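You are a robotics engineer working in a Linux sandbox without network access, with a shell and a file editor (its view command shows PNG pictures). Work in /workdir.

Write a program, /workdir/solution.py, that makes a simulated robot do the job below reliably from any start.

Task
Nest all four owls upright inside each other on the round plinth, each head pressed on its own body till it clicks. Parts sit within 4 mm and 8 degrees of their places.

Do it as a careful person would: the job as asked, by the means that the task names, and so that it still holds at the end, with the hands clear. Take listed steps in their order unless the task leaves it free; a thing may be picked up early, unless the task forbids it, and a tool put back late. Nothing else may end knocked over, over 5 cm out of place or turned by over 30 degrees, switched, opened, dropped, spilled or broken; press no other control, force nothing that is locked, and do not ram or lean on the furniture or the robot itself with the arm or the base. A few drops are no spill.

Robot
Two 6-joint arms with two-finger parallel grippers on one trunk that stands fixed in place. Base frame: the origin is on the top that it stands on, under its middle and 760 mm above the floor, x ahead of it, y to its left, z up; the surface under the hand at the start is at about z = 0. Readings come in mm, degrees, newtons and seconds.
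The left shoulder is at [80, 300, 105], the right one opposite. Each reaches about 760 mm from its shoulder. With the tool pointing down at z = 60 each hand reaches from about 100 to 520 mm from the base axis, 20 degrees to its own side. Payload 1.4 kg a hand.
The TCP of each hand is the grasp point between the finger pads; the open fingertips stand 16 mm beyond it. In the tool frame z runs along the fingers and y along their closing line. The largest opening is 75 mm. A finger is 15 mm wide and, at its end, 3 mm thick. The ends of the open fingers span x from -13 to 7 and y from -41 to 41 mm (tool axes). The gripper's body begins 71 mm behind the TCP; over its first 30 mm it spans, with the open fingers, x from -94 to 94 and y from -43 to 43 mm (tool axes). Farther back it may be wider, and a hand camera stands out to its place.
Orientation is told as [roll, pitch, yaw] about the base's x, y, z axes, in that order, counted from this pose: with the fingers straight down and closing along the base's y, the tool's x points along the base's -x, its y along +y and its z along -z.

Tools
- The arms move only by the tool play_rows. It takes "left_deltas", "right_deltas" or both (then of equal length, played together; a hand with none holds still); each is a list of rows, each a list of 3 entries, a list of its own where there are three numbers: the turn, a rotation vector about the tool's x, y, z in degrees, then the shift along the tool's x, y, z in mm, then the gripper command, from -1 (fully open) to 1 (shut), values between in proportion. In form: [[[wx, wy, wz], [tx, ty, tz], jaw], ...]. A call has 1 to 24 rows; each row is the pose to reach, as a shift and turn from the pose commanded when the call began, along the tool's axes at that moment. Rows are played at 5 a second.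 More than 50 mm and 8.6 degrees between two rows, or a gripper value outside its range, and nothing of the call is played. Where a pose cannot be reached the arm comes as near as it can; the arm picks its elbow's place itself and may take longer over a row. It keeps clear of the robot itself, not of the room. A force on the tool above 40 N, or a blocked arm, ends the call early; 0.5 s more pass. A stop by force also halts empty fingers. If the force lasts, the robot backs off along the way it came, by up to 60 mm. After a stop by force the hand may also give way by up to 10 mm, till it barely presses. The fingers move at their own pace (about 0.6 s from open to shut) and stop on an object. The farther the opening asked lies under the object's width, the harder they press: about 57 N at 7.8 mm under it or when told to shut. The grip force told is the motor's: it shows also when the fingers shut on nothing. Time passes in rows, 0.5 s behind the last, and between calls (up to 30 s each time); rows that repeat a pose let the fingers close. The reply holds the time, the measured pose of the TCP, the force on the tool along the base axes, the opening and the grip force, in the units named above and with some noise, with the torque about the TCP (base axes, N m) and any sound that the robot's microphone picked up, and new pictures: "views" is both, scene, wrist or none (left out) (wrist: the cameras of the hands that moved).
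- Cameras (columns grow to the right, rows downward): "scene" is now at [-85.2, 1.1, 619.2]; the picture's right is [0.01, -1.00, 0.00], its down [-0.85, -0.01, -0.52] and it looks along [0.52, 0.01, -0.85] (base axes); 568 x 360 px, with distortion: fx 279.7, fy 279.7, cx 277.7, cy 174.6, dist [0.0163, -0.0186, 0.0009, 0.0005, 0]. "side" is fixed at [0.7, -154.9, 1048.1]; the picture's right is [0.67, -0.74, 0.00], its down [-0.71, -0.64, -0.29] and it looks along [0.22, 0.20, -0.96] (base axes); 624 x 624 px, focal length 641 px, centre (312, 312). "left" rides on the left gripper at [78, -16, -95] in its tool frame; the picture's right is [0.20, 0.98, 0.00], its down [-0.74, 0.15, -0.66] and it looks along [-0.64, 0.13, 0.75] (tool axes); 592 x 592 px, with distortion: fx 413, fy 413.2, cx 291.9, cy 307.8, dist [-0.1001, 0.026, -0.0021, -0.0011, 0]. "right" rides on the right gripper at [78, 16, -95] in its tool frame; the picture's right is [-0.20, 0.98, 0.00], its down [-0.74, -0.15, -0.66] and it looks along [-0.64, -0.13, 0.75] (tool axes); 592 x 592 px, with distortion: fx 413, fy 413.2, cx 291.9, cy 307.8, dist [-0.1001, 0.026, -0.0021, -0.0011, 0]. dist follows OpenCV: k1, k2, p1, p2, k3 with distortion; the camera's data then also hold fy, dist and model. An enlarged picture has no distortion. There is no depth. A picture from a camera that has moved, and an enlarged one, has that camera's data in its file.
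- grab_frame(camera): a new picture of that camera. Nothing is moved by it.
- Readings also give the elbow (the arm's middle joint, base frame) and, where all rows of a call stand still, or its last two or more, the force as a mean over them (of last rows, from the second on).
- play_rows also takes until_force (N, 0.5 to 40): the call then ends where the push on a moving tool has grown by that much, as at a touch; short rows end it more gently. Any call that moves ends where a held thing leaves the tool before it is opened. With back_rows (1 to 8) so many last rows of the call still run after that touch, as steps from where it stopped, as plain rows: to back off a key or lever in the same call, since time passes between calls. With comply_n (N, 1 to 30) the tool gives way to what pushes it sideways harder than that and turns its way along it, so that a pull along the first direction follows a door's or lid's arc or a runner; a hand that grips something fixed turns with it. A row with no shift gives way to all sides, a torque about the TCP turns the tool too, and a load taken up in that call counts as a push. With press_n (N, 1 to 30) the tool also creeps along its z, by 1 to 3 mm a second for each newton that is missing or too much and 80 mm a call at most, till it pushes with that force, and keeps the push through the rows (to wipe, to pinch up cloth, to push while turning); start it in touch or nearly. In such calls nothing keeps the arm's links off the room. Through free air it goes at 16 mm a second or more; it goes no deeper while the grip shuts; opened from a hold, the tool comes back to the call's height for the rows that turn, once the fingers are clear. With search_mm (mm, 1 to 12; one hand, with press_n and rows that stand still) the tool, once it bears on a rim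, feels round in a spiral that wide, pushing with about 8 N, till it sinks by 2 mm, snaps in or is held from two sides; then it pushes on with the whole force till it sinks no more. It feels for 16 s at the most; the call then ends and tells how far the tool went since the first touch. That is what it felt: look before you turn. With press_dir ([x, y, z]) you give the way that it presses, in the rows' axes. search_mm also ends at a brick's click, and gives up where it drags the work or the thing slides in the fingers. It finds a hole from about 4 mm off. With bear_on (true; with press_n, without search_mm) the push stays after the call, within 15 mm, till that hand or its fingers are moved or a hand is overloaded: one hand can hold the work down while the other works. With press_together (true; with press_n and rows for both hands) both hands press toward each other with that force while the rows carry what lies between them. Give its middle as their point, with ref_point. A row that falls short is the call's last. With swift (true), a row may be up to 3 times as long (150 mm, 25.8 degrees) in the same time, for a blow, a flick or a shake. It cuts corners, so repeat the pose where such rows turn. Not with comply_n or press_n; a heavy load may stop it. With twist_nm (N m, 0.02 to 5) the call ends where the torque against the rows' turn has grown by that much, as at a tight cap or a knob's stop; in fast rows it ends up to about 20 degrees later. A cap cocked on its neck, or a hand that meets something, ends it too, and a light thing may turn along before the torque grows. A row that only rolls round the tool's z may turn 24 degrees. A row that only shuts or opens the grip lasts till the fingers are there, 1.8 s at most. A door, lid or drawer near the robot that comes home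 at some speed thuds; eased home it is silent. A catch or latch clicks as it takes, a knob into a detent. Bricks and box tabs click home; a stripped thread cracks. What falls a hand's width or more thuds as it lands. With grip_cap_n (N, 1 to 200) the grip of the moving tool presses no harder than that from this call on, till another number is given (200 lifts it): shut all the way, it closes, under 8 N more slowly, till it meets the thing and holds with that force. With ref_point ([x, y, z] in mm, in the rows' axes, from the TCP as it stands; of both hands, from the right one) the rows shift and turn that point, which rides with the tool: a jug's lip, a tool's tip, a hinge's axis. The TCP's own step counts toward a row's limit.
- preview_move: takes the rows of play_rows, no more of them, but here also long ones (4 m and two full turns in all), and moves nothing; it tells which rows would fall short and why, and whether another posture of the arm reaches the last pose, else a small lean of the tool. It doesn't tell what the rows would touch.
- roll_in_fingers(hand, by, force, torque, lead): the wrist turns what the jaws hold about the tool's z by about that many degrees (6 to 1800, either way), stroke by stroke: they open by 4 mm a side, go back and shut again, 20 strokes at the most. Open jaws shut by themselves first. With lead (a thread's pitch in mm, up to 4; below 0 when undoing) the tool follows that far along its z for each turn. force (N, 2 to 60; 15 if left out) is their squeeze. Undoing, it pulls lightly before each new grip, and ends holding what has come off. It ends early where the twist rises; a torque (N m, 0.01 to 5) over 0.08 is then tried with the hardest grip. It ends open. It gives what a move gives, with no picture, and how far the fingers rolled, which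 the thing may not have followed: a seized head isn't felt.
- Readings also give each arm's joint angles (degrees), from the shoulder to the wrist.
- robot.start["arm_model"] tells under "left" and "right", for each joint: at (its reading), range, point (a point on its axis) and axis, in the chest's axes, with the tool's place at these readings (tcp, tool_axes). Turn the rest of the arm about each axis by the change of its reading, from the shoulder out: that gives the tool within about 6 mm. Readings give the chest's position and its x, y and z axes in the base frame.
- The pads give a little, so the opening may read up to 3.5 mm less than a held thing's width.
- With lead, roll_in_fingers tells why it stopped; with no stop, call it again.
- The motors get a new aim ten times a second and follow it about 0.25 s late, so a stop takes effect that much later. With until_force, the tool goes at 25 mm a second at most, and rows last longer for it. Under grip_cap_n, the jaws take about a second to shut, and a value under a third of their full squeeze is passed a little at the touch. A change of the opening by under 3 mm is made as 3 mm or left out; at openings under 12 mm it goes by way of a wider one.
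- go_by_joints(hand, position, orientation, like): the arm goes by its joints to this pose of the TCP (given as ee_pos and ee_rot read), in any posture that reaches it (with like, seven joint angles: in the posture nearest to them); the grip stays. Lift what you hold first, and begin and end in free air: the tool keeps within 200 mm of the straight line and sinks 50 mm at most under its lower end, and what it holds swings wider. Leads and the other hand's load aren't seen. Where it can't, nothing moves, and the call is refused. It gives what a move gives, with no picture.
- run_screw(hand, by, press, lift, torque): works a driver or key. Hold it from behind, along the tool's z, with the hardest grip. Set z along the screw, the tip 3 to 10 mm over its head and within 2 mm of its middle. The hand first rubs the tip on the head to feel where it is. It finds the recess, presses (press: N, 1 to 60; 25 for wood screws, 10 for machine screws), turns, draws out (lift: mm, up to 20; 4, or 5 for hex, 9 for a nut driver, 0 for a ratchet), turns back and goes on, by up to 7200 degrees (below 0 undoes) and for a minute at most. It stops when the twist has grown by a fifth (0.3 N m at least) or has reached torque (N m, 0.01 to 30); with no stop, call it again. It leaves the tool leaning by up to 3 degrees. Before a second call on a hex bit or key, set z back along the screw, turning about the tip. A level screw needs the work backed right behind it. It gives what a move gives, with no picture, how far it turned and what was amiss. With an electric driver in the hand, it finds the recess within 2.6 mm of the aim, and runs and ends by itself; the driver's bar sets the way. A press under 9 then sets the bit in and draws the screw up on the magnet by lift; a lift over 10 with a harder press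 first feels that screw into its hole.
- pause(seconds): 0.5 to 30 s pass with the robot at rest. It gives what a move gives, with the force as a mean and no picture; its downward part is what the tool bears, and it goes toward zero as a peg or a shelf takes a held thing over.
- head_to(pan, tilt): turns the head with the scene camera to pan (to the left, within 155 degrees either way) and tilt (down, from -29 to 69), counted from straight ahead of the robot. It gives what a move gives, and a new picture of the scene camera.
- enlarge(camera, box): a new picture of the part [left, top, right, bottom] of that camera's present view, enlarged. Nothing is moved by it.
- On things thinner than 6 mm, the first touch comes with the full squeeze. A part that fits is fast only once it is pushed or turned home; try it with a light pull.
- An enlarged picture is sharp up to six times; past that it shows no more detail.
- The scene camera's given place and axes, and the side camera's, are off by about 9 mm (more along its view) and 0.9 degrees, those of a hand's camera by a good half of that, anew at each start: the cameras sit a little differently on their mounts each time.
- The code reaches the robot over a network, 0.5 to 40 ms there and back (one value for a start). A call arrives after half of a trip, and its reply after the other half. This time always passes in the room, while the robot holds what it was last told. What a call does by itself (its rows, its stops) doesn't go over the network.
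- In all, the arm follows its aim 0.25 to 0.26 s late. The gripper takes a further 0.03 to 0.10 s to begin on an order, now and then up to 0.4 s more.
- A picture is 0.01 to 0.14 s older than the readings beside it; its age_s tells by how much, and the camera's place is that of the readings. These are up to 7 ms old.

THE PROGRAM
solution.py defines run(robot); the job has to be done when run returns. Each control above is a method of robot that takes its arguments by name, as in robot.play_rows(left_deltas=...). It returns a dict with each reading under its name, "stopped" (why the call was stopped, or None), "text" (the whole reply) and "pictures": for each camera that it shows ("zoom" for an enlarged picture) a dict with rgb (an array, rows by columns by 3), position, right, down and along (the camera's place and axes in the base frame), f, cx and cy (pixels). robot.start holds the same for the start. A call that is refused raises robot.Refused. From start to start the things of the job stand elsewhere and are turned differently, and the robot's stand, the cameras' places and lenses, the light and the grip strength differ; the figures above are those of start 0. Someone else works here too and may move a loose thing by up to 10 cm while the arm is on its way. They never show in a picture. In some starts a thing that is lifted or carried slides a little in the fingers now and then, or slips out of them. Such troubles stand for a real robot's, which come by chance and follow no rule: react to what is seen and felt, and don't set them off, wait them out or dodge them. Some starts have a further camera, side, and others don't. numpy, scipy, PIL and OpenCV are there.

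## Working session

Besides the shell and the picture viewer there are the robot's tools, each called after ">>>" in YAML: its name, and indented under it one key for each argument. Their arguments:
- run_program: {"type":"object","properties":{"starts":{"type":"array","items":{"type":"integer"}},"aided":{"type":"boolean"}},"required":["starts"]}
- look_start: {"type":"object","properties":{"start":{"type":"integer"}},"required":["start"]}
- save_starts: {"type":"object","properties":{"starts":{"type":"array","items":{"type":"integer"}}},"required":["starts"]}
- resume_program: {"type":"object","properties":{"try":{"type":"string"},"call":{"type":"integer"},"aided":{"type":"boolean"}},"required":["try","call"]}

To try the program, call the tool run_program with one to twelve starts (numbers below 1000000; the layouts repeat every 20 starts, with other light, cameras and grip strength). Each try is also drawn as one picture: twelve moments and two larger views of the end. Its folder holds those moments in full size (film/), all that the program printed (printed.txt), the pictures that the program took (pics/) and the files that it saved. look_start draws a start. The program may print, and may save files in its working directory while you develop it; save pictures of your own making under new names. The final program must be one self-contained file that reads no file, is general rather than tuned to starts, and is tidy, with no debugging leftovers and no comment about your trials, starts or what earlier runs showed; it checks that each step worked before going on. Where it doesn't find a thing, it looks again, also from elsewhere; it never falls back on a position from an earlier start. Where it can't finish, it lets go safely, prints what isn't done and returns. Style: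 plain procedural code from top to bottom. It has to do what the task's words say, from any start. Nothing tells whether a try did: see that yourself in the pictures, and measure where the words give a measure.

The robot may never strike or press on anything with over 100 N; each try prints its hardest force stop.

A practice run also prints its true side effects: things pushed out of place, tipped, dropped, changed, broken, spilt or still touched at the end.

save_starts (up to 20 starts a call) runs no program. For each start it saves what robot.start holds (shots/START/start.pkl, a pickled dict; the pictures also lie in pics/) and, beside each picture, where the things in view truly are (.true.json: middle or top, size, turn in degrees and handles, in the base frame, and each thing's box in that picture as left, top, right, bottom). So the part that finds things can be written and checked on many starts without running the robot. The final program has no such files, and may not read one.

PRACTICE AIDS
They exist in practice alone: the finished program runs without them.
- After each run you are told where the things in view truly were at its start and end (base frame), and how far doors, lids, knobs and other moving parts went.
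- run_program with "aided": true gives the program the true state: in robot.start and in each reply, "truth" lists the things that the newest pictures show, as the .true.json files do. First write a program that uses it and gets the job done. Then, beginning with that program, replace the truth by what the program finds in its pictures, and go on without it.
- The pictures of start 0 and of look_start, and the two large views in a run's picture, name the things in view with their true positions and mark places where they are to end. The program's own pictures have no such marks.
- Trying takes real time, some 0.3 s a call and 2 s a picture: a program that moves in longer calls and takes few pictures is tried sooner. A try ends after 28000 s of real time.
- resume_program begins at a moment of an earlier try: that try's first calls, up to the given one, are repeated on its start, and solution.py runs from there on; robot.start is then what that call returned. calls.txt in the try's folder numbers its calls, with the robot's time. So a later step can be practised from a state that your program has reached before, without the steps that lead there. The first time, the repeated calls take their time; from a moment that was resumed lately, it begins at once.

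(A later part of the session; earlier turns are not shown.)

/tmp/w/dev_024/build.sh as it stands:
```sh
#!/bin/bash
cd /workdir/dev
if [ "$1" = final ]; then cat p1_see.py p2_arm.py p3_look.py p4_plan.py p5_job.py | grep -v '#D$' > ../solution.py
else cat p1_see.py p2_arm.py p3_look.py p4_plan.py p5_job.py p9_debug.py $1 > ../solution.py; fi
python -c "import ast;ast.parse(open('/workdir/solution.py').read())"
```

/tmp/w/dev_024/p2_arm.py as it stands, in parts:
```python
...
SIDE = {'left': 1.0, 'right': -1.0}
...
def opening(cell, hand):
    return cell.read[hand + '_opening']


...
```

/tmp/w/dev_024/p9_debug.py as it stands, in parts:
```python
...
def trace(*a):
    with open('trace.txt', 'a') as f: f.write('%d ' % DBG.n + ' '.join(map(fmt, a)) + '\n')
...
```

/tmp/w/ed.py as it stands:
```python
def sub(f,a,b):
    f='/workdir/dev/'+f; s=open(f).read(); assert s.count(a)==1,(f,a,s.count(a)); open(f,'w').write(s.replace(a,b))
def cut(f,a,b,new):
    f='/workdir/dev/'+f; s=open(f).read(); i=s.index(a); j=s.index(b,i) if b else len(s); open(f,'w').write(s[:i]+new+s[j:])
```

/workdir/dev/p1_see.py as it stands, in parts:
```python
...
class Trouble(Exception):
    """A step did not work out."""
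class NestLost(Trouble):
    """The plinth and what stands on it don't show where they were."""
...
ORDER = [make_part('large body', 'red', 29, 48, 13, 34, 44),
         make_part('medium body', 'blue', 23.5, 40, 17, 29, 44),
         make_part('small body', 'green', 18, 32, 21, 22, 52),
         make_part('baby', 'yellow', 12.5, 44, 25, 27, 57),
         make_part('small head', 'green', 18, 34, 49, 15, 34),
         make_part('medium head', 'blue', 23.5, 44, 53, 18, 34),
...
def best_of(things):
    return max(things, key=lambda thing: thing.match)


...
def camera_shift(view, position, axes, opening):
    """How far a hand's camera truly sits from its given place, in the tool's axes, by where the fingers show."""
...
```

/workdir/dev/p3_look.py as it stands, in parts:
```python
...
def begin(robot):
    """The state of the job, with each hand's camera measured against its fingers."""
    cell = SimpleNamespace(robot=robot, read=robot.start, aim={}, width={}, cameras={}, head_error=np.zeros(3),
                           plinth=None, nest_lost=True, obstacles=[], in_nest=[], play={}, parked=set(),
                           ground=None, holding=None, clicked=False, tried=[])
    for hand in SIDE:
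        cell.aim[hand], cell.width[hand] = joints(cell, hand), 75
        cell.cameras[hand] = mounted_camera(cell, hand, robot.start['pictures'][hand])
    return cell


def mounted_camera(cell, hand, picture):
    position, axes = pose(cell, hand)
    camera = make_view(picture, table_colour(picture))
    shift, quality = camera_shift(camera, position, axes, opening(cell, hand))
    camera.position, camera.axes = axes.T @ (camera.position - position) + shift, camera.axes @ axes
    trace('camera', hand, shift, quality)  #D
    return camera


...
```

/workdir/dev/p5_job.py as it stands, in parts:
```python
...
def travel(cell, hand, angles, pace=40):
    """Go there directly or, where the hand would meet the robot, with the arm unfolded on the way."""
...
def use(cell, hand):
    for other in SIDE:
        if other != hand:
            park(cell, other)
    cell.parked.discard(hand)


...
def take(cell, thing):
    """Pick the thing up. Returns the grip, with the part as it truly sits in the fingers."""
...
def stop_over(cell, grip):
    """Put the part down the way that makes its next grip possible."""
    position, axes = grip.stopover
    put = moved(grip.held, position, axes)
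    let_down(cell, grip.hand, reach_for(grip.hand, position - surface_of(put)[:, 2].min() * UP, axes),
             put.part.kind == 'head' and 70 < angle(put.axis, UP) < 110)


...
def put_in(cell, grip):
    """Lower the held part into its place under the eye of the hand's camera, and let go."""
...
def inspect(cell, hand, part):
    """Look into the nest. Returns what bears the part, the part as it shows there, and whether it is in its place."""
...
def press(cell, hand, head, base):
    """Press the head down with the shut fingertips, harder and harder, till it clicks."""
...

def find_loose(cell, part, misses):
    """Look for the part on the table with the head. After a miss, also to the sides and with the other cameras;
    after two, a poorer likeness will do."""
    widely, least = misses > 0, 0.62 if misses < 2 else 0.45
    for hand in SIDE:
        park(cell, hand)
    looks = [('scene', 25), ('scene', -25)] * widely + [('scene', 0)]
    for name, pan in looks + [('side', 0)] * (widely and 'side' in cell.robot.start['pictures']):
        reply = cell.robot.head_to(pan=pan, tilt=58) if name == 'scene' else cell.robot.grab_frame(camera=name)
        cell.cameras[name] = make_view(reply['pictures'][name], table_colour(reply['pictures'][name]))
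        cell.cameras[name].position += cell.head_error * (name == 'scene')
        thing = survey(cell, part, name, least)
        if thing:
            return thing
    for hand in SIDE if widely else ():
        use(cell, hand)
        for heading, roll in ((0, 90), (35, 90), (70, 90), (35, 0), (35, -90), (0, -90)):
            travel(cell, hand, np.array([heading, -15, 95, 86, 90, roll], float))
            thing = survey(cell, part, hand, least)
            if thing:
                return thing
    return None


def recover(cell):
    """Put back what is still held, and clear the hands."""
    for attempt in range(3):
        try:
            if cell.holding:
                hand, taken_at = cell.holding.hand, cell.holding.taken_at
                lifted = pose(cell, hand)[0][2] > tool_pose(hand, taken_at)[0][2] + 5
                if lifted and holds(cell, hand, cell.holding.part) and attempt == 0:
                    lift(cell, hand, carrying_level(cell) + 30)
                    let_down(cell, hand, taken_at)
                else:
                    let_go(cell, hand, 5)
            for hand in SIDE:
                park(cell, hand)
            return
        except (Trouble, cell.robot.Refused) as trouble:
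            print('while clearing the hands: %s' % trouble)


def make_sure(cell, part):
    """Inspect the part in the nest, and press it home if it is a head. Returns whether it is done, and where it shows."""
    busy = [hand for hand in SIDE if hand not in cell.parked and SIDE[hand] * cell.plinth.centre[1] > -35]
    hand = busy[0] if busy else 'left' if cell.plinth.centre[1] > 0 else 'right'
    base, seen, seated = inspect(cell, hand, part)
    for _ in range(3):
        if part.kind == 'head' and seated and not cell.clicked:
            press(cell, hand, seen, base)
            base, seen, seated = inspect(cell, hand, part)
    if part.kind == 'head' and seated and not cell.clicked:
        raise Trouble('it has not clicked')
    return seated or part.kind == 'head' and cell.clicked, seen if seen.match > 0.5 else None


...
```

```bash
cd /workdir/dev; python - <<'E'
exec(open('/tmp/w/ed.py').read())
sub('p3_look.py',"""    shift, quality = camera_shift(camera, position, axes, opening(cell, hand))
""","""    shift, camera.match = camera_shift(camera, position, axes, opening(cell, hand))
""")
sub('p3_look.py',"trace('camera', hand, shift, quality)","trace('camera', hand, shift, camera.match)")
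sub('p3_look.py',"""ground=None, holding=None, clicked=False, tried=[])""","""ground=None, holding=None, clicked=False, tried=[],
                           faults=(Trouble, robot.Refused, ValueError, cv2.error))""")
sub('p5_job.py',"""def find_loose(cell, part, misses):""",'''def lookout(heading, roll):
    """Joint angles that hold a hand high over the table."""
    return np.array([heading, -15, 95, 86, 90, roll], float)


def check_camera(cell, hand):
    """Where the fingers have not shown clearly, measure the hand's camera again over other ground."""
    for heading, roll in ((45, 0), (45, 60), (10, -60)):
        if cell.cameras[hand].match < 0.8:
            use(cell, hand)
            travel(cell, hand, lookout(heading, roll))
            picture = cell.robot.grab_frame(camera=hand)['pictures'][hand]
            cell.cameras[hand] = best_of([cell.cameras[hand], mounted_camera(cell, hand, picture)])


def find_loose(cell, part, misses):''')
sub('p5_job.py',"travel(cell, hand, np.array([heading, -15, 95, 86, 90, roll], float))","travel(cell, hand, lookout(heading, roll))")
sub('p5_job.py',"""        except (Trouble, cell.robot.Refused) as trouble:
            print('while clearing""","""        except cell.faults as trouble:
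            print('while clearing""")
cut('p5_job.py','def make_sure(',None,'''def make_sure(cell, part, swap):
    """Inspect the part in the nest, and press it home if it is a head, with the nearer hand or else the other.

    Returns whether it is done, and where it shows.
    """
    busy = [hand for hand in SIDE if hand not in cell.parked and SIDE[hand] * cell.plinth.centre[1] > -35]
    hand = busy[0] if busy else 'left' if (cell.plinth.centre[1] > 0) != swap else 'right'
    base, seen, seated = inspect(cell, hand, part)
    for _ in range(3):
        if part.kind == 'head' and seated and not cell.clicked:
            press(cell, hand, seen, base)
            base, seen, seated = inspect(cell, hand, part)
    if part.kind == 'head' and seated and not cell.clicked:
        raise Trouble('it has not clicked')
    return seated or part.kind == 'head' and cell.clicked, seen if seen.match > 0.5 else None


def nest_part(cell, part):
    """Bring one part into its place, looking anew after each thing that goes wrong. Returns whether it is there."""
    thing, put, swap, misses = None, False, False, 0
    cell.clicked, cell.tried = False, []
    for _ in range(16):
        try:
            if thing is None and (cell.nest_lost or not put):
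                thing = find_loose(cell, part, misses)
                misses += 1
            if thing:
                misses = 0
                grip, thing, put = take(cell, thing), None, False
                if grip.stopover:
                    stop_over(cell, grip)
                    cell.tried.pop()
                    continue
                put_in(cell, grip)
                put = True
            if cell.plinth is None:
                raise NestLost('the plinth is not to be seen')
            done, thing = make_sure(cell, part, swap)
            if done:
                return True
            put = False
            print('%s: it is not in its place' % part.name)
        except cell.faults as trouble:
            print('%s: %s' % (part.name, trouble))
            trace('TROUBLE', trouble, *([] if isinstance(trouble, Trouble) else [__import__('traceback').format_exc().replace('\\n', ' ')]))  #D
            cell.nest_lost |= isinstance(trouble, NestLost)
            thing, swap = None, put and not swap
            recover(cell)
        if misses > 2:
            break
    return False


def run(robot):
    cell = begin(robot)
    for hand in SIDE:
        try:
            check_camera(cell, hand)
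        except cell.faults as trouble:
            print('while measuring the %s camera: %s' % (hand, trouble))
    for part in ORDER:
        trace('=====', part.name, cell.read['clock'])  #D
        if not nest_part(cell, part):
            break
        cell.in_nest.append(part)
    recover(cell)
    left = [part.name for part in ORDER if part not in cell.in_nest]
    print('Not done: ' + ', '.join(left) if left else 'All four owls are nested, and each head has clicked.')


''')
E
./build.sh
```

```text
(no output)
```

>>> run_program:
  starts: [21,22,23,24,25,28,30,37,38,39]
  aided: true

```text
start 21: the program ran to its end; ended at 355 s after 476 calls; force stops 0; side effects: none; picture: runs/029_start21/film.png
truly, at the start (base frame, mm): large owl body middle [385.0, -252.0, 30.0], turned 170.0 degrees; medium owl body middle [299.0, -147.0, 28.0], turned -16.0 degrees; small owl body middle [240.0, -259.0, 24.0], turned -30.0 degrees; baby owl middle [240.0, -321.0, 30.0], turned 90.0 degrees; large owl head middle [236.0, 245.0, 35.0], turned -122.0 degrees; medium owl head middle [189.0, 86.0, 27.0], turned 87.0 degrees; small owl head middle [235.0, 150.0, 25.0], turned -87.0 degrees; milk jug middle [445.0, 355.0, 50.0], turned -170.0 degrees; owl body board middle [300.0, -235.0, 4.0], turned -90.0 degrees; leaflet middle [586.0, -270.0, 133.0], turned -89.0 degrees; teapot lid middle [599.0, 233.0, 129.0], turned 110.0 degrees; teapot middle [600.0, 230.0, 59.0], turned 110.0 degrees; owl head board middle [235.0, 156.0, 4.0], turned -87.0 degrees; kettle middle [507.0, 503.0, 114.0], turned 165.0 degrees; kettle lid middle [534.0, 496.0, 215.0], turned to -0.0 degrees (shut 0.0, open 82.0); kettle base middle [537.0, 495.0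, 12.0], turned 165.0 degrees
truly, at the end (base frame, mm): large owl body middle [300.0, -40.0, 37.0], turned -144.0 degrees; medium owl body middle [300.0, -40.0, 37.0], turned 0.0 degrees; small owl body middle [301.0, -39.0, 37.0], turned -28.0 degrees; baby owl middle [300.0, -39.0, 47.0], turned 167.0 degrees; large owl head middle [300.0, -40.0, 84.0], turned 164.0 degrees; medium owl head middle [300.0, -40.0, 75.0], turned 103.0 degrees; small owl head middle [301.0, -39.0, 66.0], turned -112.0 degrees; water jug middle [290.0, 570.0, 105.0], turned 110.0 degrees; kettle lid middle [534.0, 496.0, 215.0], turned to -0.0 degrees (shut 0.0, open 82.0); poetry book middle [350.0, -560.0, 33.0], turned 85.0 degrees; travel book middle [350.0, -560.0, 12.0], turned 98.0 degrees; milk jug middle [445.0, 355.0, 50.0], turned -170.0 degrees; kettle middle [507.0, 503.0, 114.0], turned 165.0 degrees; owl body board middle [300.0, -235.0, 4.0], turned -90.0 degrees; leaflet middle [586.0, -270.0, 133.0], turned -89.0 degrees; kettle switch middle [509.0, 603.0, 38.0], turned to 0.0 degrees (shut 0.0, open 14.0)
truly, parts that move: kettle lid turns from 0 (shut) to 82 (open) degrees: -0 at the start, -0 to -0 on the way, -0 at the end; kettle switch turns from 0 (shut) to 14 (open) degrees: 0 at the start, 0 to 0 on the way, 0 at the end
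All four owls are nested, and each head has clicked.

start 22: the program ran to its end; ended at 451 s after 573 calls; force stops 0; side effects: none; picture: runs/029_start22/film.png
truly, at the start (base frame, mm): large owl body middle [288.0, -382.0, 32.0], turned 159.0 degrees; medium owl body middle [222.0, -306.0, 28.0], turned 91.0 degrees; small owl body middle [324.0, -242.0, 24.0], turned 10.0 degrees; baby owl middle [209.0, -359.0, 30.0], turned -97.0 degrees; large owl head middle [155.0, 238.0, 31.0], turned 142.0 degrees; medium owl head middle [205.0, 18.0, 30.0], turned 144.0 degrees; small owl head middle [169.0, 142.0, 25.0], turned 12.0 degrees; milk jug middle [395.0, 305.0, 50.0], turned -170.0 degrees; leaflet middle [544.0, -309.0, 133.0], turned -89.0 degrees; kettle middle [457.0, 453.0, 114.0], turned 165.0 degrees; owl body board middle [259.0, -314.0, 4.0], turned -97.0 degrees; teapot lid middle [549.0, 183.0, 129.0], turned 110.0 degrees; kettle lid middle [484.0, 446.0, 215.0], turned to -0.0 degrees (shut 0.0, open 82.0); kettle base middle [487.0, 445.0, 12.0], turned 165.0 degrees; teapot middle [550.0, 180.0, 59.0], turned 110.0 degrees; water jug middle [240.0, 520.0, 105.0], turned 110.0 degrees
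truly, at the end (base frame, mm): large owl body middle [250.0, -90.0, 37.0], turned -129.0 degrees; medium owl body middle [249.0, -90.0, 37.0], turned 105.0 degrees; small owl body middle [249.0, -90.0, 37.0], turned 39.0 degrees; baby owl middle [248.0, -90.0, 47.0], turned 23.0 degrees; large owl head middle [250.0, -90.0, 84.0], turned 70.0 degrees; medium owl head middle [249.0, -90.0, 75.0], turned 144.0 degrees; small owl head middle [249.0, -90.0, 66.0], turned -20.0 degrees; kettle lid middle [484.0, 446.0, 215.0], turned to -0.0 degrees (shut 0.0, open 82.0); water jug middle [240.0, 520.0, 105.0], turned 110.0 degrees; kettle middle [457.0, 453.0, 114.0], turned 165.0 degrees; milk jug middle [395.0, 305.0, 50.0], turned -170.0 degrees; owl body board middle [259.0, -314.0, 4.0], turned -97.0 degrees; poetry book middle [300.0, -610.0, 33.0], turned 85.0 degrees; travel book middle [300.0, -610.0, 12.0], turned 98.0 degrees; kettle switch middle [459.0, 553.0, 38.0], turned to 0.0 degrees (shut 0.0, open 14.0); leaflet middle [544.0, -309.0, 133.0], turned -89.0 degrees
truly, parts that move: kettle lid turns from 0 (shut) to 82 (open) degrees: -0 at the start, -0 to -0 on the way, -0 at the end; kettle switch turns from 0 (shut) to 14 (open) degrees: 0 at the start, 0 to 0 on the way, 0 at the end
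large head: the large head is not where it was
All four owls are nested, and each head has clicked.

start 23: the program ran to its end; ended at 1740 s after 2085 calls; force stops 0; side effects: none; picture: runs/029_start23/film.png
truly, at the start (base frame, mm): large owl body middle [318.0, -263.0, 32.0], turned -21.0 degrees; medium owl body middle [221.0, -150.0, 28.0], turned -111.0 degrees; small owl body middle [325.0, -187.0, 24.0], turned 84.0 degrees; baby owl middle [130.0, -215.0, 12.0], turned -70.0 degrees; large owl head middle [187.0, 240.0, 35.0], turned -90.0 degrees; medium owl head middle [187.0, 87.0, 30.0], turned -90.0 degrees; small owl head middle [201.0, 176.0, 25.0], turned -99.0 degrees; milk jug middle [395.0, 355.0, 50.0], turned -170.0 degrees; leaflet middle [554.0, -252.0, 133.0], turned -93.0 degrees; teapot lid middle [549.0, 233.0, 129.0], turned 110.0 degrees; teapot middle [550.0, 230.0, 59.0], turned 110.0 degrees; owl body board middle [256.0, -225.0, 4.0], turned -84.0 degrees; kettle middle [457.0, 503.0, 114.0], turned 165.0 degrees; kettle lid middle [484.0, 496.0, 215.0], turned to -0.0 degrees (shut 0.0, open 82.0); kettle base middle [487.0, 495.0, 12.0], turned 165.0 degrees; owl head board middle [187.0, 165.0, 4.0], turned -90.0 degrees
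truly, at the end (base frame, mm): large owl body middle [247.0, -28.0, 42.0], turned 26.0 degrees; medium owl body middle [247.0, -29.0, 41.0], turned -104.0 degrees; small owl body middle [247.0, -30.0, 41.0], turned 103.0 degrees; baby owl middle [248.0, -34.0, 50.0], turned -23.0 degrees; large owl head middle [183.0, 273.0, 35.0], turned -91.0 degrees; medium owl head middle [180.0, 119.0, 30.0], turned -91.0 degrees; small owl head middle [250.0, -39.0, 76.0], turned -161.0 degrees; kettle lid middle [484.0, 496.0, 215.0], turned to -0.0 degrees (shut 0.0, open 82.0); water jug middle [240.0, 570.0, 105.0], turned 110.0 degrees; kettle middle [457.0, 503.0, 114.0], turned 165.0 degrees; milk jug middle [395.0, 355.0, 50.0], turned -170.0 degrees; poetry book middle [300.0, -560.0, 33.0], turned 85.0 degrees; travel book middle [300.0, -560.0, 12.0], turned 98.0 degrees; owl body board middle [256.0, -225.0, 4.0], turned -84.0 degrees; teapot lid middle [549.0, 233.0, 129.0], turned 110.0 degrees; kettle switch middle [459.0, 603.0, 38.0], turned to 0.0 degrees (shut 0.0, open 14.0)
truly, parts that move: kettle lid turns from 0 (shut) to 82 (open) degrees: -0 at the start, -0 to -0 on the way, -0 at the end; kettle switch turns from 0 (shut) to 14 (open) degrees: 0 at the start, 0 to 0 on the way, 0 at the end
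baby: the baby is no longer in the fingers
baby: the plinth is not where it was
baby: a pose is out of reach
baby: the plinth is not where it was
baby: the plinth is not where it was
baby: the plinth is not where it was
baby: the plinth is not where it was
baby: the baby is no longer in the fingers
baby: the plinth is not where it was
baby: a pose is out of reach
small head: a pose is out of reach
small head: the plinth is not where it was
small head: the plinth is not where it was
small head: a pose is out of reach
small head: a pose is out of reach
small head: the plinth is not where it was
small head: the plinth is not where it was
small head: the large body is not where it was
small head: the large body is not where it was
small head: a pose is out of reach
small head: a pose is out of reach
small head: the large body is not where it was
small head: the large body is not where it was
small head: the large body is not where it was
small head: the large body is not where it was
small head: the plinth is not where it was
Not done: small head, medium head, large head

start 24: the program ran to its end; ended at 416 s after 529 calls; force stops 0; side effects: none; picture: runs/029_start24/film.png
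truly, at the start (base frame, mm): large owl body middle [204.0, -392.0, 29.0], turned -12.0 degrees; medium owl body middle [209.0, -221.0, 28.0], turned 89.0 degrees; small owl body middle [304.0, -274.0, 24.0], turned 104.0 degrees; baby owl middle [203.0, -291.0, 30.0], turned -93.0 degrees; large owl head middle [142.0, 207.0, 32.0], turned 9.0 degrees; medium owl head middle [213.0, 37.0, 30.0], turned 116.0 degrees; small owl head middle [187.0, 109.0, 25.0], turned -90.0 degrees; milk jug middle [395.0, 305.0, 50.0], turned -170.0 degrees; leaflet middle [527.0, -295.0, 133.0], turned -93.0 degrees; kettle middle [457.0, 453.0, 114.0], turned 165.0 degrees; owl body board middle [262.0, -282.0, 4.0], turned -90.0 degrees; teapot lid middle [549.0, 183.0, 129.0], turned 110.0 degrees; kettle lid middle [484.0, 446.0, 215.0], turned to -0.0 degrees (shut 0.0, open 82.0); kettle base middle [487.0, 445.0, 12.0], turned 165.0 degrees; teapot middle [550.0, 180.0, 59.0], turned 110.0 degrees; water jug middle [240.0, 520.0, 105.0], turned 110.0 degrees
truly, at the end (base frame, mm): large owl body middle [251.0, -90.0, 37.0], turned 95.0 degrees; medium owl body middle [251.0, -90.0, 37.0], turned 145.0 degrees; small owl body middle [251.0, -89.0, 37.0], turned 149.0 degrees; baby owl middle [251.0, -88.0, 47.0], turned -21.0 degrees; large owl head middle [251.0, -90.0, 84.0], turned -65.0 degrees; medium owl head middle [251.0, -90.0, 75.0], turned 114.0 degrees; small owl head middle [251.0, -89.0, 66.0], turned -88.0 degrees; kettle lid middle [484.0, 446.0, 215.0], turned to -0.0 degrees (shut 0.0, open 82.0); water jug middle [240.0, 520.0, 105.0], turned 110.0 degrees; kettle middle [457.0, 453.0, 114.0], turned 165.0 degrees; milk jug middle [395.0, 305.0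, 50.0], turned -170.0 degrees; poetry book middle [300.0, -610.0, 33.0], turned 85.0 degrees; kettle switch middle [459.0, 553.0, 38.0], turned to 0.0 degrees (shut 0.0, open 14.0); owl body board middle [262.0, -282.0, 4.0], turned -90.0 degrees; travel book middle [300.0, -610.0, 12.0], turned 98.0 degrees; kettle base middle [487.0, 445.0, 12.0], turned 165.0 degrees
truly, parts that move: kettle lid turns from 0 (shut) to 82 (open) degrees: -0 at the start, -0 to -0 on the way, -0 at the end; kettle switch turns from 0 (shut) to 14 (open) degrees: 0 at the start, 0 to 0 on the way, 0 at the end
All four owls are nested, and each head has clicked.

start 25: the program ran to its end; ended at 378 s after 466 calls; force stops 0; side effects: none; picture: runs/029_start25/film.png
truly, at the start (base frame, mm): large owl body middle [329.0, -316.0, 32.0], turned 113.0 degrees; medium owl body middle [238.0, -216.0, 28.0], turned 85.0 degrees; small owl body middle [356.0, -213.0, 24.0], turned -113.0 degrees; baby owl middle [249.0, -312.0, 30.0], turned -23.0 degrees; large owl head middle [250.0, 267.0, 35.0], turned 38.0 degrees; medium owl head middle [249.0, 100.0, 30.0], turned 76.0 degrees; small owl head middle [227.0, 173.0, 25.0], turned 47.0 degrees; milk jug middle [445.0, 355.0, 50.0], turned -170.0 degrees; owl body board middle [303.0, -222.0, 4.0], turned -90.0 degrees; leaflet middle [594.0, -251.0, 133.0], turned -85.0 degrees; teapot lid middle [599.0, 233.0, 129.0], turned 110.0 degrees; teapot middle [600.0, 230.0, 59.0], turned 110.0 degrees; owl head board middle [239.0, 167.0, 4.0], turned -91.0 degrees; kettle middle [507.0, 503.0, 114.0], turned 165.0 degrees; kettle base middle [537.0, 495.0, 12.0], turned 165.0 degrees; poetry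 book middle [350.0, -560.0, 33.0], turned 85.0 degrees
truly, at the end (base frame, mm): large owl body middle [300.0, -40.0, 37.0], turned 152.0 degrees; medium owl body middle [301.0, -40.0, 37.0], turned 124.0 degrees; small owl body middle [301.0, -39.0, 37.0], turned -83.0 degrees; baby owl middle [301.0, -39.0, 47.0], turned 51.0 degrees; large owl head middle [300.0, -40.0, 84.0], turned -22.0 degrees; medium owl head middle [301.0, -40.0, 75.0], turned 59.0 degrees; small owl head middle [301.0, -39.0, 66.0], turned 32.0 degrees; water jug middle [290.0, 570.0, 105.0], turned 110.0 degrees; kettle lid middle [534.0, 496.0, 215.0], turned to -0.0 degrees (shut 0.0, open 82.0); poetry book middle [350.0, -560.0, 33.0], turned 85.0 degrees; milk jug middle [445.0, 355.0, 50.0], turned -170.0 degrees; kettle middle [507.0, 503.0, 114.0], turned 165.0 degrees; travel book middle [350.0, -560.0, 12.0], turned 98.0 degrees; owl body board middle [303.0, -222.0, 4.0], turned -90.0 degrees; kettle switch middle [509.0, 603.0, 38.0], turned to 0.0 degrees (shut 0.0, open 14.0); owl head board middle [239.0, 167.0, 4.0], turned -91.0 degrees
truly, parts that move: kettle lid turns from 0 (shut) to 82 (open) degrees: -0 at the start, -0 to -0 on the way, -0 at the end; kettle switch turns from 0 (shut) to 14 (open) degrees: 0 at the start, 0 to 0 on the way, 0 at the end
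All four owls are nested, and each head has clicked.

start 28: the program ran to its end; ended at 510 s after 678 calls; force stops 0; side effects: none; picture: runs/029_start28/film.png
truly, at the start (base frame, mm): large owl body middle [333.0, -385.0, 30.0], turned -33.0 degrees; medium owl body middle [155.0, -230.0, 26.0], turned -68.0 degrees; small owl body middle [278.0, -257.0, 24.0], turned 41.0 degrees; baby owl middle [207.0, -377.0, 30.0], turned -42.0 degrees; large owl head middle [211.0, 192.0, 35.0], turned -113.0 degrees; medium owl head middle [187.0, 37.0, 30.0], turned -90.0 degrees; small owl head middle [167.0, 118.0, 25.0], turned 82.0 degrees; milk jug middle [395.0, 305.0, 50.0], turned -170.0 degrees; leaflet middle [530.0, -318.0, 133.0], turned -90.0 degrees; kettle middle [457.0, 453.0, 114.0], turned 165.0 degrees; owl body board middle [250.0, -285.0, 4.0], turned -90.0 degrees; teapot lid middle [549.0, 183.0, 129.0], turned 110.0 degrees; kettle lid middle [484.0, 446.0, 215.0], turned to -0.0 degrees (shut 0.0, open 82.0); kettle base middle [487.0, 445.0, 12.0], turned 165.0 degrees; teapot middle [550.0, 180.0, 59.0], turned 110.0 degrees; water jug middle [240.0, 520.0, 105.0], turned 110.0 degrees
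truly, at the end (base frame, mm): large owl body middle [251.0, -90.0, 37.0], turned 35.0 degrees; medium owl body middle [251.0, -90.0, 37.0], turned -149.0 degrees; small owl body middle [250.0, -90.0, 37.0], turned 76.0 degrees; baby owl middle [249.0, -90.0, 47.0], turned 61.0 degrees; large owl head middle [251.0, -90.0, 84.0], turned -168.0 degrees; medium owl head middle [251.0, -90.0, 75.0], turned -87.0 degrees; small owl head middle [250.0, -90.0, 66.0], turned 62.0 degrees; kettle lid middle [484.0, 446.0, 215.0], turned to -0.0 degrees (shut 0.0, open 82.0); water jug middle [240.0, 520.0, 105.0], turned 110.0 degrees; kettle middle [457.0, 453.0, 114.0], turned 165.0 degrees; owl body board middle [250.0, -285.0, 4.0], turned -90.0 degrees; poetry book middle [300.0, -610.0, 33.0], turned 85.0 degrees; milk jug middle [395.0, 305.0, 50.0], turned -170.0 degrees; leaflet middle [530.0, -318.0, 133.0], turned -90.0 degrees; travel book middle [300.0, -610.0, 12.0], turned 98.0 degrees; kettle switch middle [459.0, 553.0, 38.0], turned to 0.0 degrees (shut 0.0, open 14.0)
truly, parts that move: kettle lid turns from 0 (shut) to 82 (open) degrees: -0 at the start, -0 to -0 on the way, -0 at the end; kettle switch turns from 0 (shut) to 14 (open) degrees: 0 at the start, 0 to 0 on the way, 0 at the end
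small head: it is not in its place
All four owls are nested, and each head has clicked.

start 30: the program ran to its end; ended at 404 s after 516 calls; force stops 0; side effects: none; picture: runs/029_start30/film.png
truly, at the start (base frame, mm): large owl body middle [337.0, -407.0, 30.0], turned -45.0 degrees; medium owl body middle [181.0, -318.0, 28.0], turned -164.0 degrees; small owl body middle [311.0, -241.0, 18.0], turned -163.0 degrees; baby owl middle [196.0, -405.0, 30.0], turned -139.0 degrees; large owl head middle [192.0, 131.0, 35.0], turned -110.0 degrees; medium owl head middle [183.0, -34.0, 30.0], turned -83.0 degrees; small owl head middle [164.0, 21.0, 25.0], turned -72.0 degrees; milk jug middle [395.0, 255.0, 50.0], turned -170.0 degrees; poetry book middle [300.0, -660.0, 33.0], turned 85.0 degrees; travel book middle [300.0, -660.0, 12.0], turned 98.0 degrees; teapot lid middle [549.0, 133.0, 129.0], turned 110.0 degrees; kettle middle [457.0, 403.0, 114.0], turned 165.0 degrees; teapot middle [550.0, 130.0, 59.0], turned 110.0 degrees; kettle lid middle [484.0, 396.0, 215.0], turned to -0.0 degrees (shut 0.0, open 82.0); kettle base middle [487.0, 395.0, 12.0], turned 165.0 degrees; water jug middle [240.0, 470.0, 105.0], turned 110.0 degrees
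truly, at the end (base frame, mm): large owl body middle [251.0, -139.0, 37.0], turned 17.0 degrees; medium owl body middle [251.0, -140.0, 37.0], turned -160.0 degrees; small owl body middle [251.0, -139.0, 37.0], turned -84.0 degrees; baby owl middle [251.0, -140.0, 47.0], turned -18.0 degrees; large owl head middle [251.0, -139.0, 84.0], turned -137.0 degrees; medium owl head middle [251.0, -140.0, 75.0], turned -111.0 degrees; small owl head middle [251.0, -139.0, 66.0], turned -58.0 degrees; kettle lid middle [484.0, 396.0, 215.0], turned to -0.0 degrees (shut 0.0, open 82.0); water jug middle [240.0, 470.0, 105.0], turned 110.0 degrees; kettle middle [457.0, 403.0, 114.0], turned 165.0 degrees; owl body board middle [250.0, -367.0, 4.0], turned -88.0 degrees; kettle switch middle [459.0, 503.0, 38.0], turned to 0.0 degrees (shut 0.0, open 14.0); milk jug middle [395.0, 255.0, 50.0], turned -170.0 degrees; poetry book middle [300.0, -660.0, 33.0], turned 85.0 degrees; leaflet middle [568.0, -354.0, 133.0], turned -87.0 degrees; travel book middle [300.0, -660.0, 12.0], turned 98.0 degrees
truly, parts that move: kettle lid turns from 0 (shut) to 82 (open) degrees: -0 at the start, -0 to -0 on the way, -0 at the end; kettle switch turns from 0 (shut) to 14 (open) degrees: 0 at the start, 0 to 0 on the way, 0 at the end
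medium body: the right arm stopped: stopped in row 5 (right hand): the held thing left the tool; the commanded pose is now the measured one
All four owls are nested, and each head has clicked.

start 37: the program crashed; ended at 29 s after 33 calls; force stops 0; side effects: none; picture: runs/029_start37/film.png
truly, at the start (base frame, mm): large owl body middle [311.0, -239.0, 30.0], turned 170.0 degrees; medium owl body middle [196.0, -28.0, 25.0], turned -58.0 degrees; small owl body middle [295.0, -46.0, 24.0], turned 47.0 degrees; baby owl middle [240.0, -172.0, 30.0], turned -78.0 degrees; large owl head middle [235.0, 356.0, 32.0], turned 155.0 degrees; medium owl head middle [187.0, 187.0, 30.0], turned -90.0 degrees; small owl head middle [144.0, 252.0, 23.0], turned -6.0 degrees; teapot lid middle [549.0, 333.0, 129.0], turned 110.0 degrees; teapot middle [550.0, 330.0, 59.0], turned 110.0 degrees; milk jug middle [395.0, 455.0, 50.0], turned -170.0 degrees; sugar bowl lid middle [480.0, 130.0, 76.0], turned 90.0 degrees; leaflet middle [550.0, -165.0, 133.0], turned -88.0 degrees; sugar bowl middle [480.0, 130.0, 33.0], turned 90.0 degrees; poetry book middle [300.0, -460.0, 33.0], turned 85.0 degrees; travel book middle [300.0, -460.0, 12.0], turned 98.0 degrees; owl head board middle [187.0, 265.0, 4.0], turned -90.0 degrees
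truly, at the end (base frame, mm): large owl body middle [311.0, -239.0, 30.0], turned 170.0 degrees; medium owl body middle [196.0, -28.0, 25.0], turned -58.0 degrees; small owl body middle [295.0, -46.0, 24.0], turned 47.0 degrees; baby owl middle [240.0, -172.0, 30.0], turned -78.0 degrees; large owl head middle [235.0, 356.0, 32.0], turned 155.0 degrees; medium owl head middle [187.0, 187.0, 30.0], turned -90.0 degrees; small owl head middle [144.0, 252.0, 23.0], turned -6.0 degrees; kettle lid middle [484.0, 596.0, 215.0], turned to -0.0 degrees (shut 0.0, open 82.0); poetry book middle [300.0, -460.0, 33.0], turned 85.0 degrees; milk jug middle [395.0, 455.0, 50.0], turned -170.0 degrees; travel book middle [300.0, -460.0, 12.0], turned 98.0 degrees; water jug middle [240.0, 670.0, 105.0], turned 110.0 degrees; teapot lid middle [549.0, 333.0, 129.0], turned 110.0 degrees; kettle middle [457.0, 603.0, 114.0], turned 165.0 degrees; owl head board middle [187.0, 265.0, 4.0], turned -90.0 degrees; teapot middle [550.0, 330.0, 59.0], turned 110.0 degrees
truly, parts that move: kettle lid turns from 0 (shut) to 82 (open) degrees: -0 at the start, -0 to -0 on the way, -0 at the end
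large body: the plinth is not to be seen
Traceback (most recent call last):
  File "solution.py", line 1874, in run
    try: real_run(Logged(robot))
         ~~~~~~~~^^^^^^^^^^^^^^^
  File "solution.py", line 1813, in run
    if not nest_part(cell, part):
           ~~~~~~~~~^^^^^^^^^^^^
  File "solution.py", line 1779, in nest_part
    grip, thing, put = take(cell, thing), None, False
                       ~~~~^^^^^^^^^^^^^
  File "solution.py", line 1372, in take
    grip, thing = approach(cell, thing)
                  ~~~~~~~~^^^^^^^^^^^^^
  File "solution.py", line 1348, in approach
    grip = choose_grip(cell, thing)
  File "solution.py", line 1238, in choose_grip
    grip = first_possible(cell, thing, holds_of(cell, thing, direct), limit, margin)
                                       ~~~~~~~~^^^^^^^^^^^^^^^^^^^^^
  File "solution.py", line 1185, in holds_of
    onward = nesting_effort(cell, hand, held) + ((lean - 18) / 16) ** 2 + (0 if nests_from(part, lean) else np.inf)
             ~~~~~~~~~~~~~~^^^^^^^^^^^^^^^^^^
  File "solution.py", line 1130, in nesting_effort
    return (effort(cell, hand, (position, axes), 2 * held.part.radius + 8, cell.obstacles, 1)
            ~~~~~~^^^^^^^^^^^^^^^^^^^^^^^^^^^^^^^^^^^^^^^^^^^^^^^^^^^^^^^^^^^^^^^^^^^^^^^^^^^
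  File "solution.py", line 1089, in effort
    over_ground = (palm[..., 2] - 8 * (ground_behind(cell, palm * [1, 1, 0]) != BARE)).min(-1)
                                       ~~~~~~~~~~~~~^^^^^^^^^^^^^^^^^^^^^^^^
  File "solution.py", line 897, in ground_behind
    pixels = np.clip(project(cell.cameras['scene'], points), 0, np.array(cell.ground.shape[::-1]) - 1).astype(int)
                                                                         ^^^^^^^^^^^^^^^^^
AttributeError: 'NoneType' object has no attribute 'shape'

start 38: the program ran to its end; ended at 442 s after 529 calls; force stops 0; side effects: none; picture: runs/029_start38/film.png
truly, at the start (base frame, mm): large owl body middle [346.0, -281.0, 32.0], turned 16.0 degrees; medium owl body middle [232.0, -231.0, 25.0], turned -126.0 degrees; small owl body middle [373.0, -176.0, 24.0], turned 24.0 degrees; baby owl middle [267.0, -336.0, 30.0], turned 8.0 degrees; large owl head middle [283.0, 246.0, 33.0], turned 119.0 degrees; medium owl head middle [272.0, 85.0, 27.0], turned 104.0 degrees; small owl head middle [251.0, 175.0, 25.0], turned 177.0 degrees; milk jug middle [445.0, 355.0, 50.0], turned -170.0 degrees; owl body board middle [318.0, -251.0, 4.0], turned -96.0 degrees; leaflet middle [582.0, -249.0, 133.0], turned -89.0 degrees; teapot lid middle [599.0, 233.0, 129.0], turned 110.0 degrees; teapot middle [600.0, 230.0, 59.0], turned 110.0 degrees; owl head board middle [232.0, 164.0, 4.0], turned -95.0 degrees; kettle middle [507.0, 503.0, 114.0], turned 165.0 degrees; kettle base middle [537.0, 495.0, 12.0], turned 165.0 degrees; poetry book middle [350.0, -560.0, 33.0], turned 85.0 degrees
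truly, at the end (base frame, mm): large owl body middle [301.0, -40.0, 37.0], turned 33.0 degrees; medium owl body middle [301.0, -40.0, 37.0], turned -174.0 degrees; small owl body middle [300.0, -40.0, 37.0], turned 56.0 degrees; baby owl middle [301.0, -40.0, 47.0], turned 87.0 degrees; large owl head middle [301.0, -40.0, 84.0], turned 60.0 degrees; medium owl head middle [301.0, -40.0, 75.0], turned 77.0 degrees; small owl head middle [300.0, -40.0, 66.0], turned -166.0 degrees; water jug middle [290.0, 570.0, 105.0], turned 110.0 degrees; kettle lid middle [534.0, 496.0, 215.0], turned to -0.0 degrees (shut 0.0, open 82.0); poetry book middle [350.0, -560.0, 33.0], turned 85.0 degrees; milk jug middle [445.0, 355.0, 50.0], turned -170.0 degrees; kettle middle [507.0, 503.0, 114.0], turned 165.0 degrees; travel book middle [350.0, -560.0, 12.0], turned 98.0 degrees; owl body board middle [318.0, -251.0, 4.0], turned -96.0 degrees; kettle switch middle [509.0, 603.0, 38.0], turned to 0.0 degrees (shut 0.0, open 14.0); owl head board middle [232.0, 164.0, 4.0], turned -95.0 degrees
truly, parts that move: kettle lid turns from 0 (shut) to 82 (open) degrees: -0 at the start, -0 to -0 on the way, -0 at the end; kettle switch turns from 0 (shut) to 14 (open) degrees: 0 at the start, 0 to 0 on the way, 0 at the end
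large body: the large body has moved
medium body: it is not in its place
All four owls are nested, and each head has clicked.

start 39: the program ran to its end; ended at 374 s after 488 calls; force stops 0; side effects: none; picture: runs/029_start39/film.png
truly, at the start (base frame, mm): large owl body middle [313.0, -350.0, 32.0], turned 180.0 degrees; medium owl body middle [202.0, -225.0, 28.0], turned -172.0 degrees; small owl body middle [269.0, -288.0, 24.0], turned -2.0 degrees; baby owl middle [263.0, -236.0, 30.0], turned 128.0 degrees; large owl head middle [234.0, 172.0, 33.0], turned 174.0 degrees; medium owl head middle [176.0, 20.0, 30.0], turned -94.0 degrees; small owl head middle [192.0, 81.0, 25.0], turned 60.0 degrees; milk jug middle [395.0, 305.0, 50.0], turned -170.0 degrees; leaflet middle [560.0, -305.0, 133.0], turned -90.0 degrees; kettle middle [457.0, 453.0, 114.0], turned 165.0 degrees; owl body board middle [251.0, -263.0, 4.0], turned -89.0 degrees; teapot lid middle [549.0, 183.0, 129.0], turned 110.0 degrees; kettle lid middle [484.0, 446.0, 215.0], turned to -0.0 degrees (shut 0.0, open 82.0); kettle base middle [487.0, 445.0, 12.0], turned 165.0 degrees; teapot middle [550.0, 180.0, 59.0], turned 110.0 degrees; water jug middle [240.0, 520.0, 105.0], turned 110.0 degrees
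truly, at the end (base frame, mm): large owl body middle [251.0, -90.0, 37.0], turned -112.0 degrees; medium owl body middle [251.0, -90.0, 37.0], turned -110.0 degrees; small owl body middle [252.0, -90.0, 37.0], turned 90.0 degrees; baby owl middle [252.0, -91.0, 47.0], turned 157.0 degrees; large owl head middle [251.0, -90.0, 84.0], turned 144.0 degrees; medium owl head middle [251.0, -90.0, 75.0], turned -96.0 degrees; small owl head middle [252.0, -91.0, 66.0], turned 91.0 degrees; kettle lid middle [484.0, 446.0, 215.0], turned to -0.0 degrees (shut 0.0, open 82.0); water jug middle [240.0, 520.0, 105.0], turned 110.0 degrees; kettle middle [457.0, 453.0, 114.0], turned 165.0 degrees; milk jug middle [395.0, 305.0, 50.0], turned -170.0 degrees; poetry book middle [300.0, -610.0, 33.0], turned 85.0 degrees; owl body board middle [251.0, -263.0, 4.0], turned -89.0 degrees; kettle switch middle [459.0, 553.0, 38.0], turned to 0.0 degrees (shut 0.0, open 14.0); travel book middle [300.0, -610.0, 12.0], turned 98.0 degrees; kettle base middle [487.0, 445.0, 12.0], turned 165.0 degrees
truly, parts that move: kettle lid turns from 0 (shut) to 82 (open) degrees: -0 at the start, -0 to -0 on the way, -0 at the end; kettle switch turns from 0 (shut) to 14 (open) degrees: 0 at the start, 0 to 0 on the way, 0 at the end
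All four owls are nested, and each head has clicked.
```

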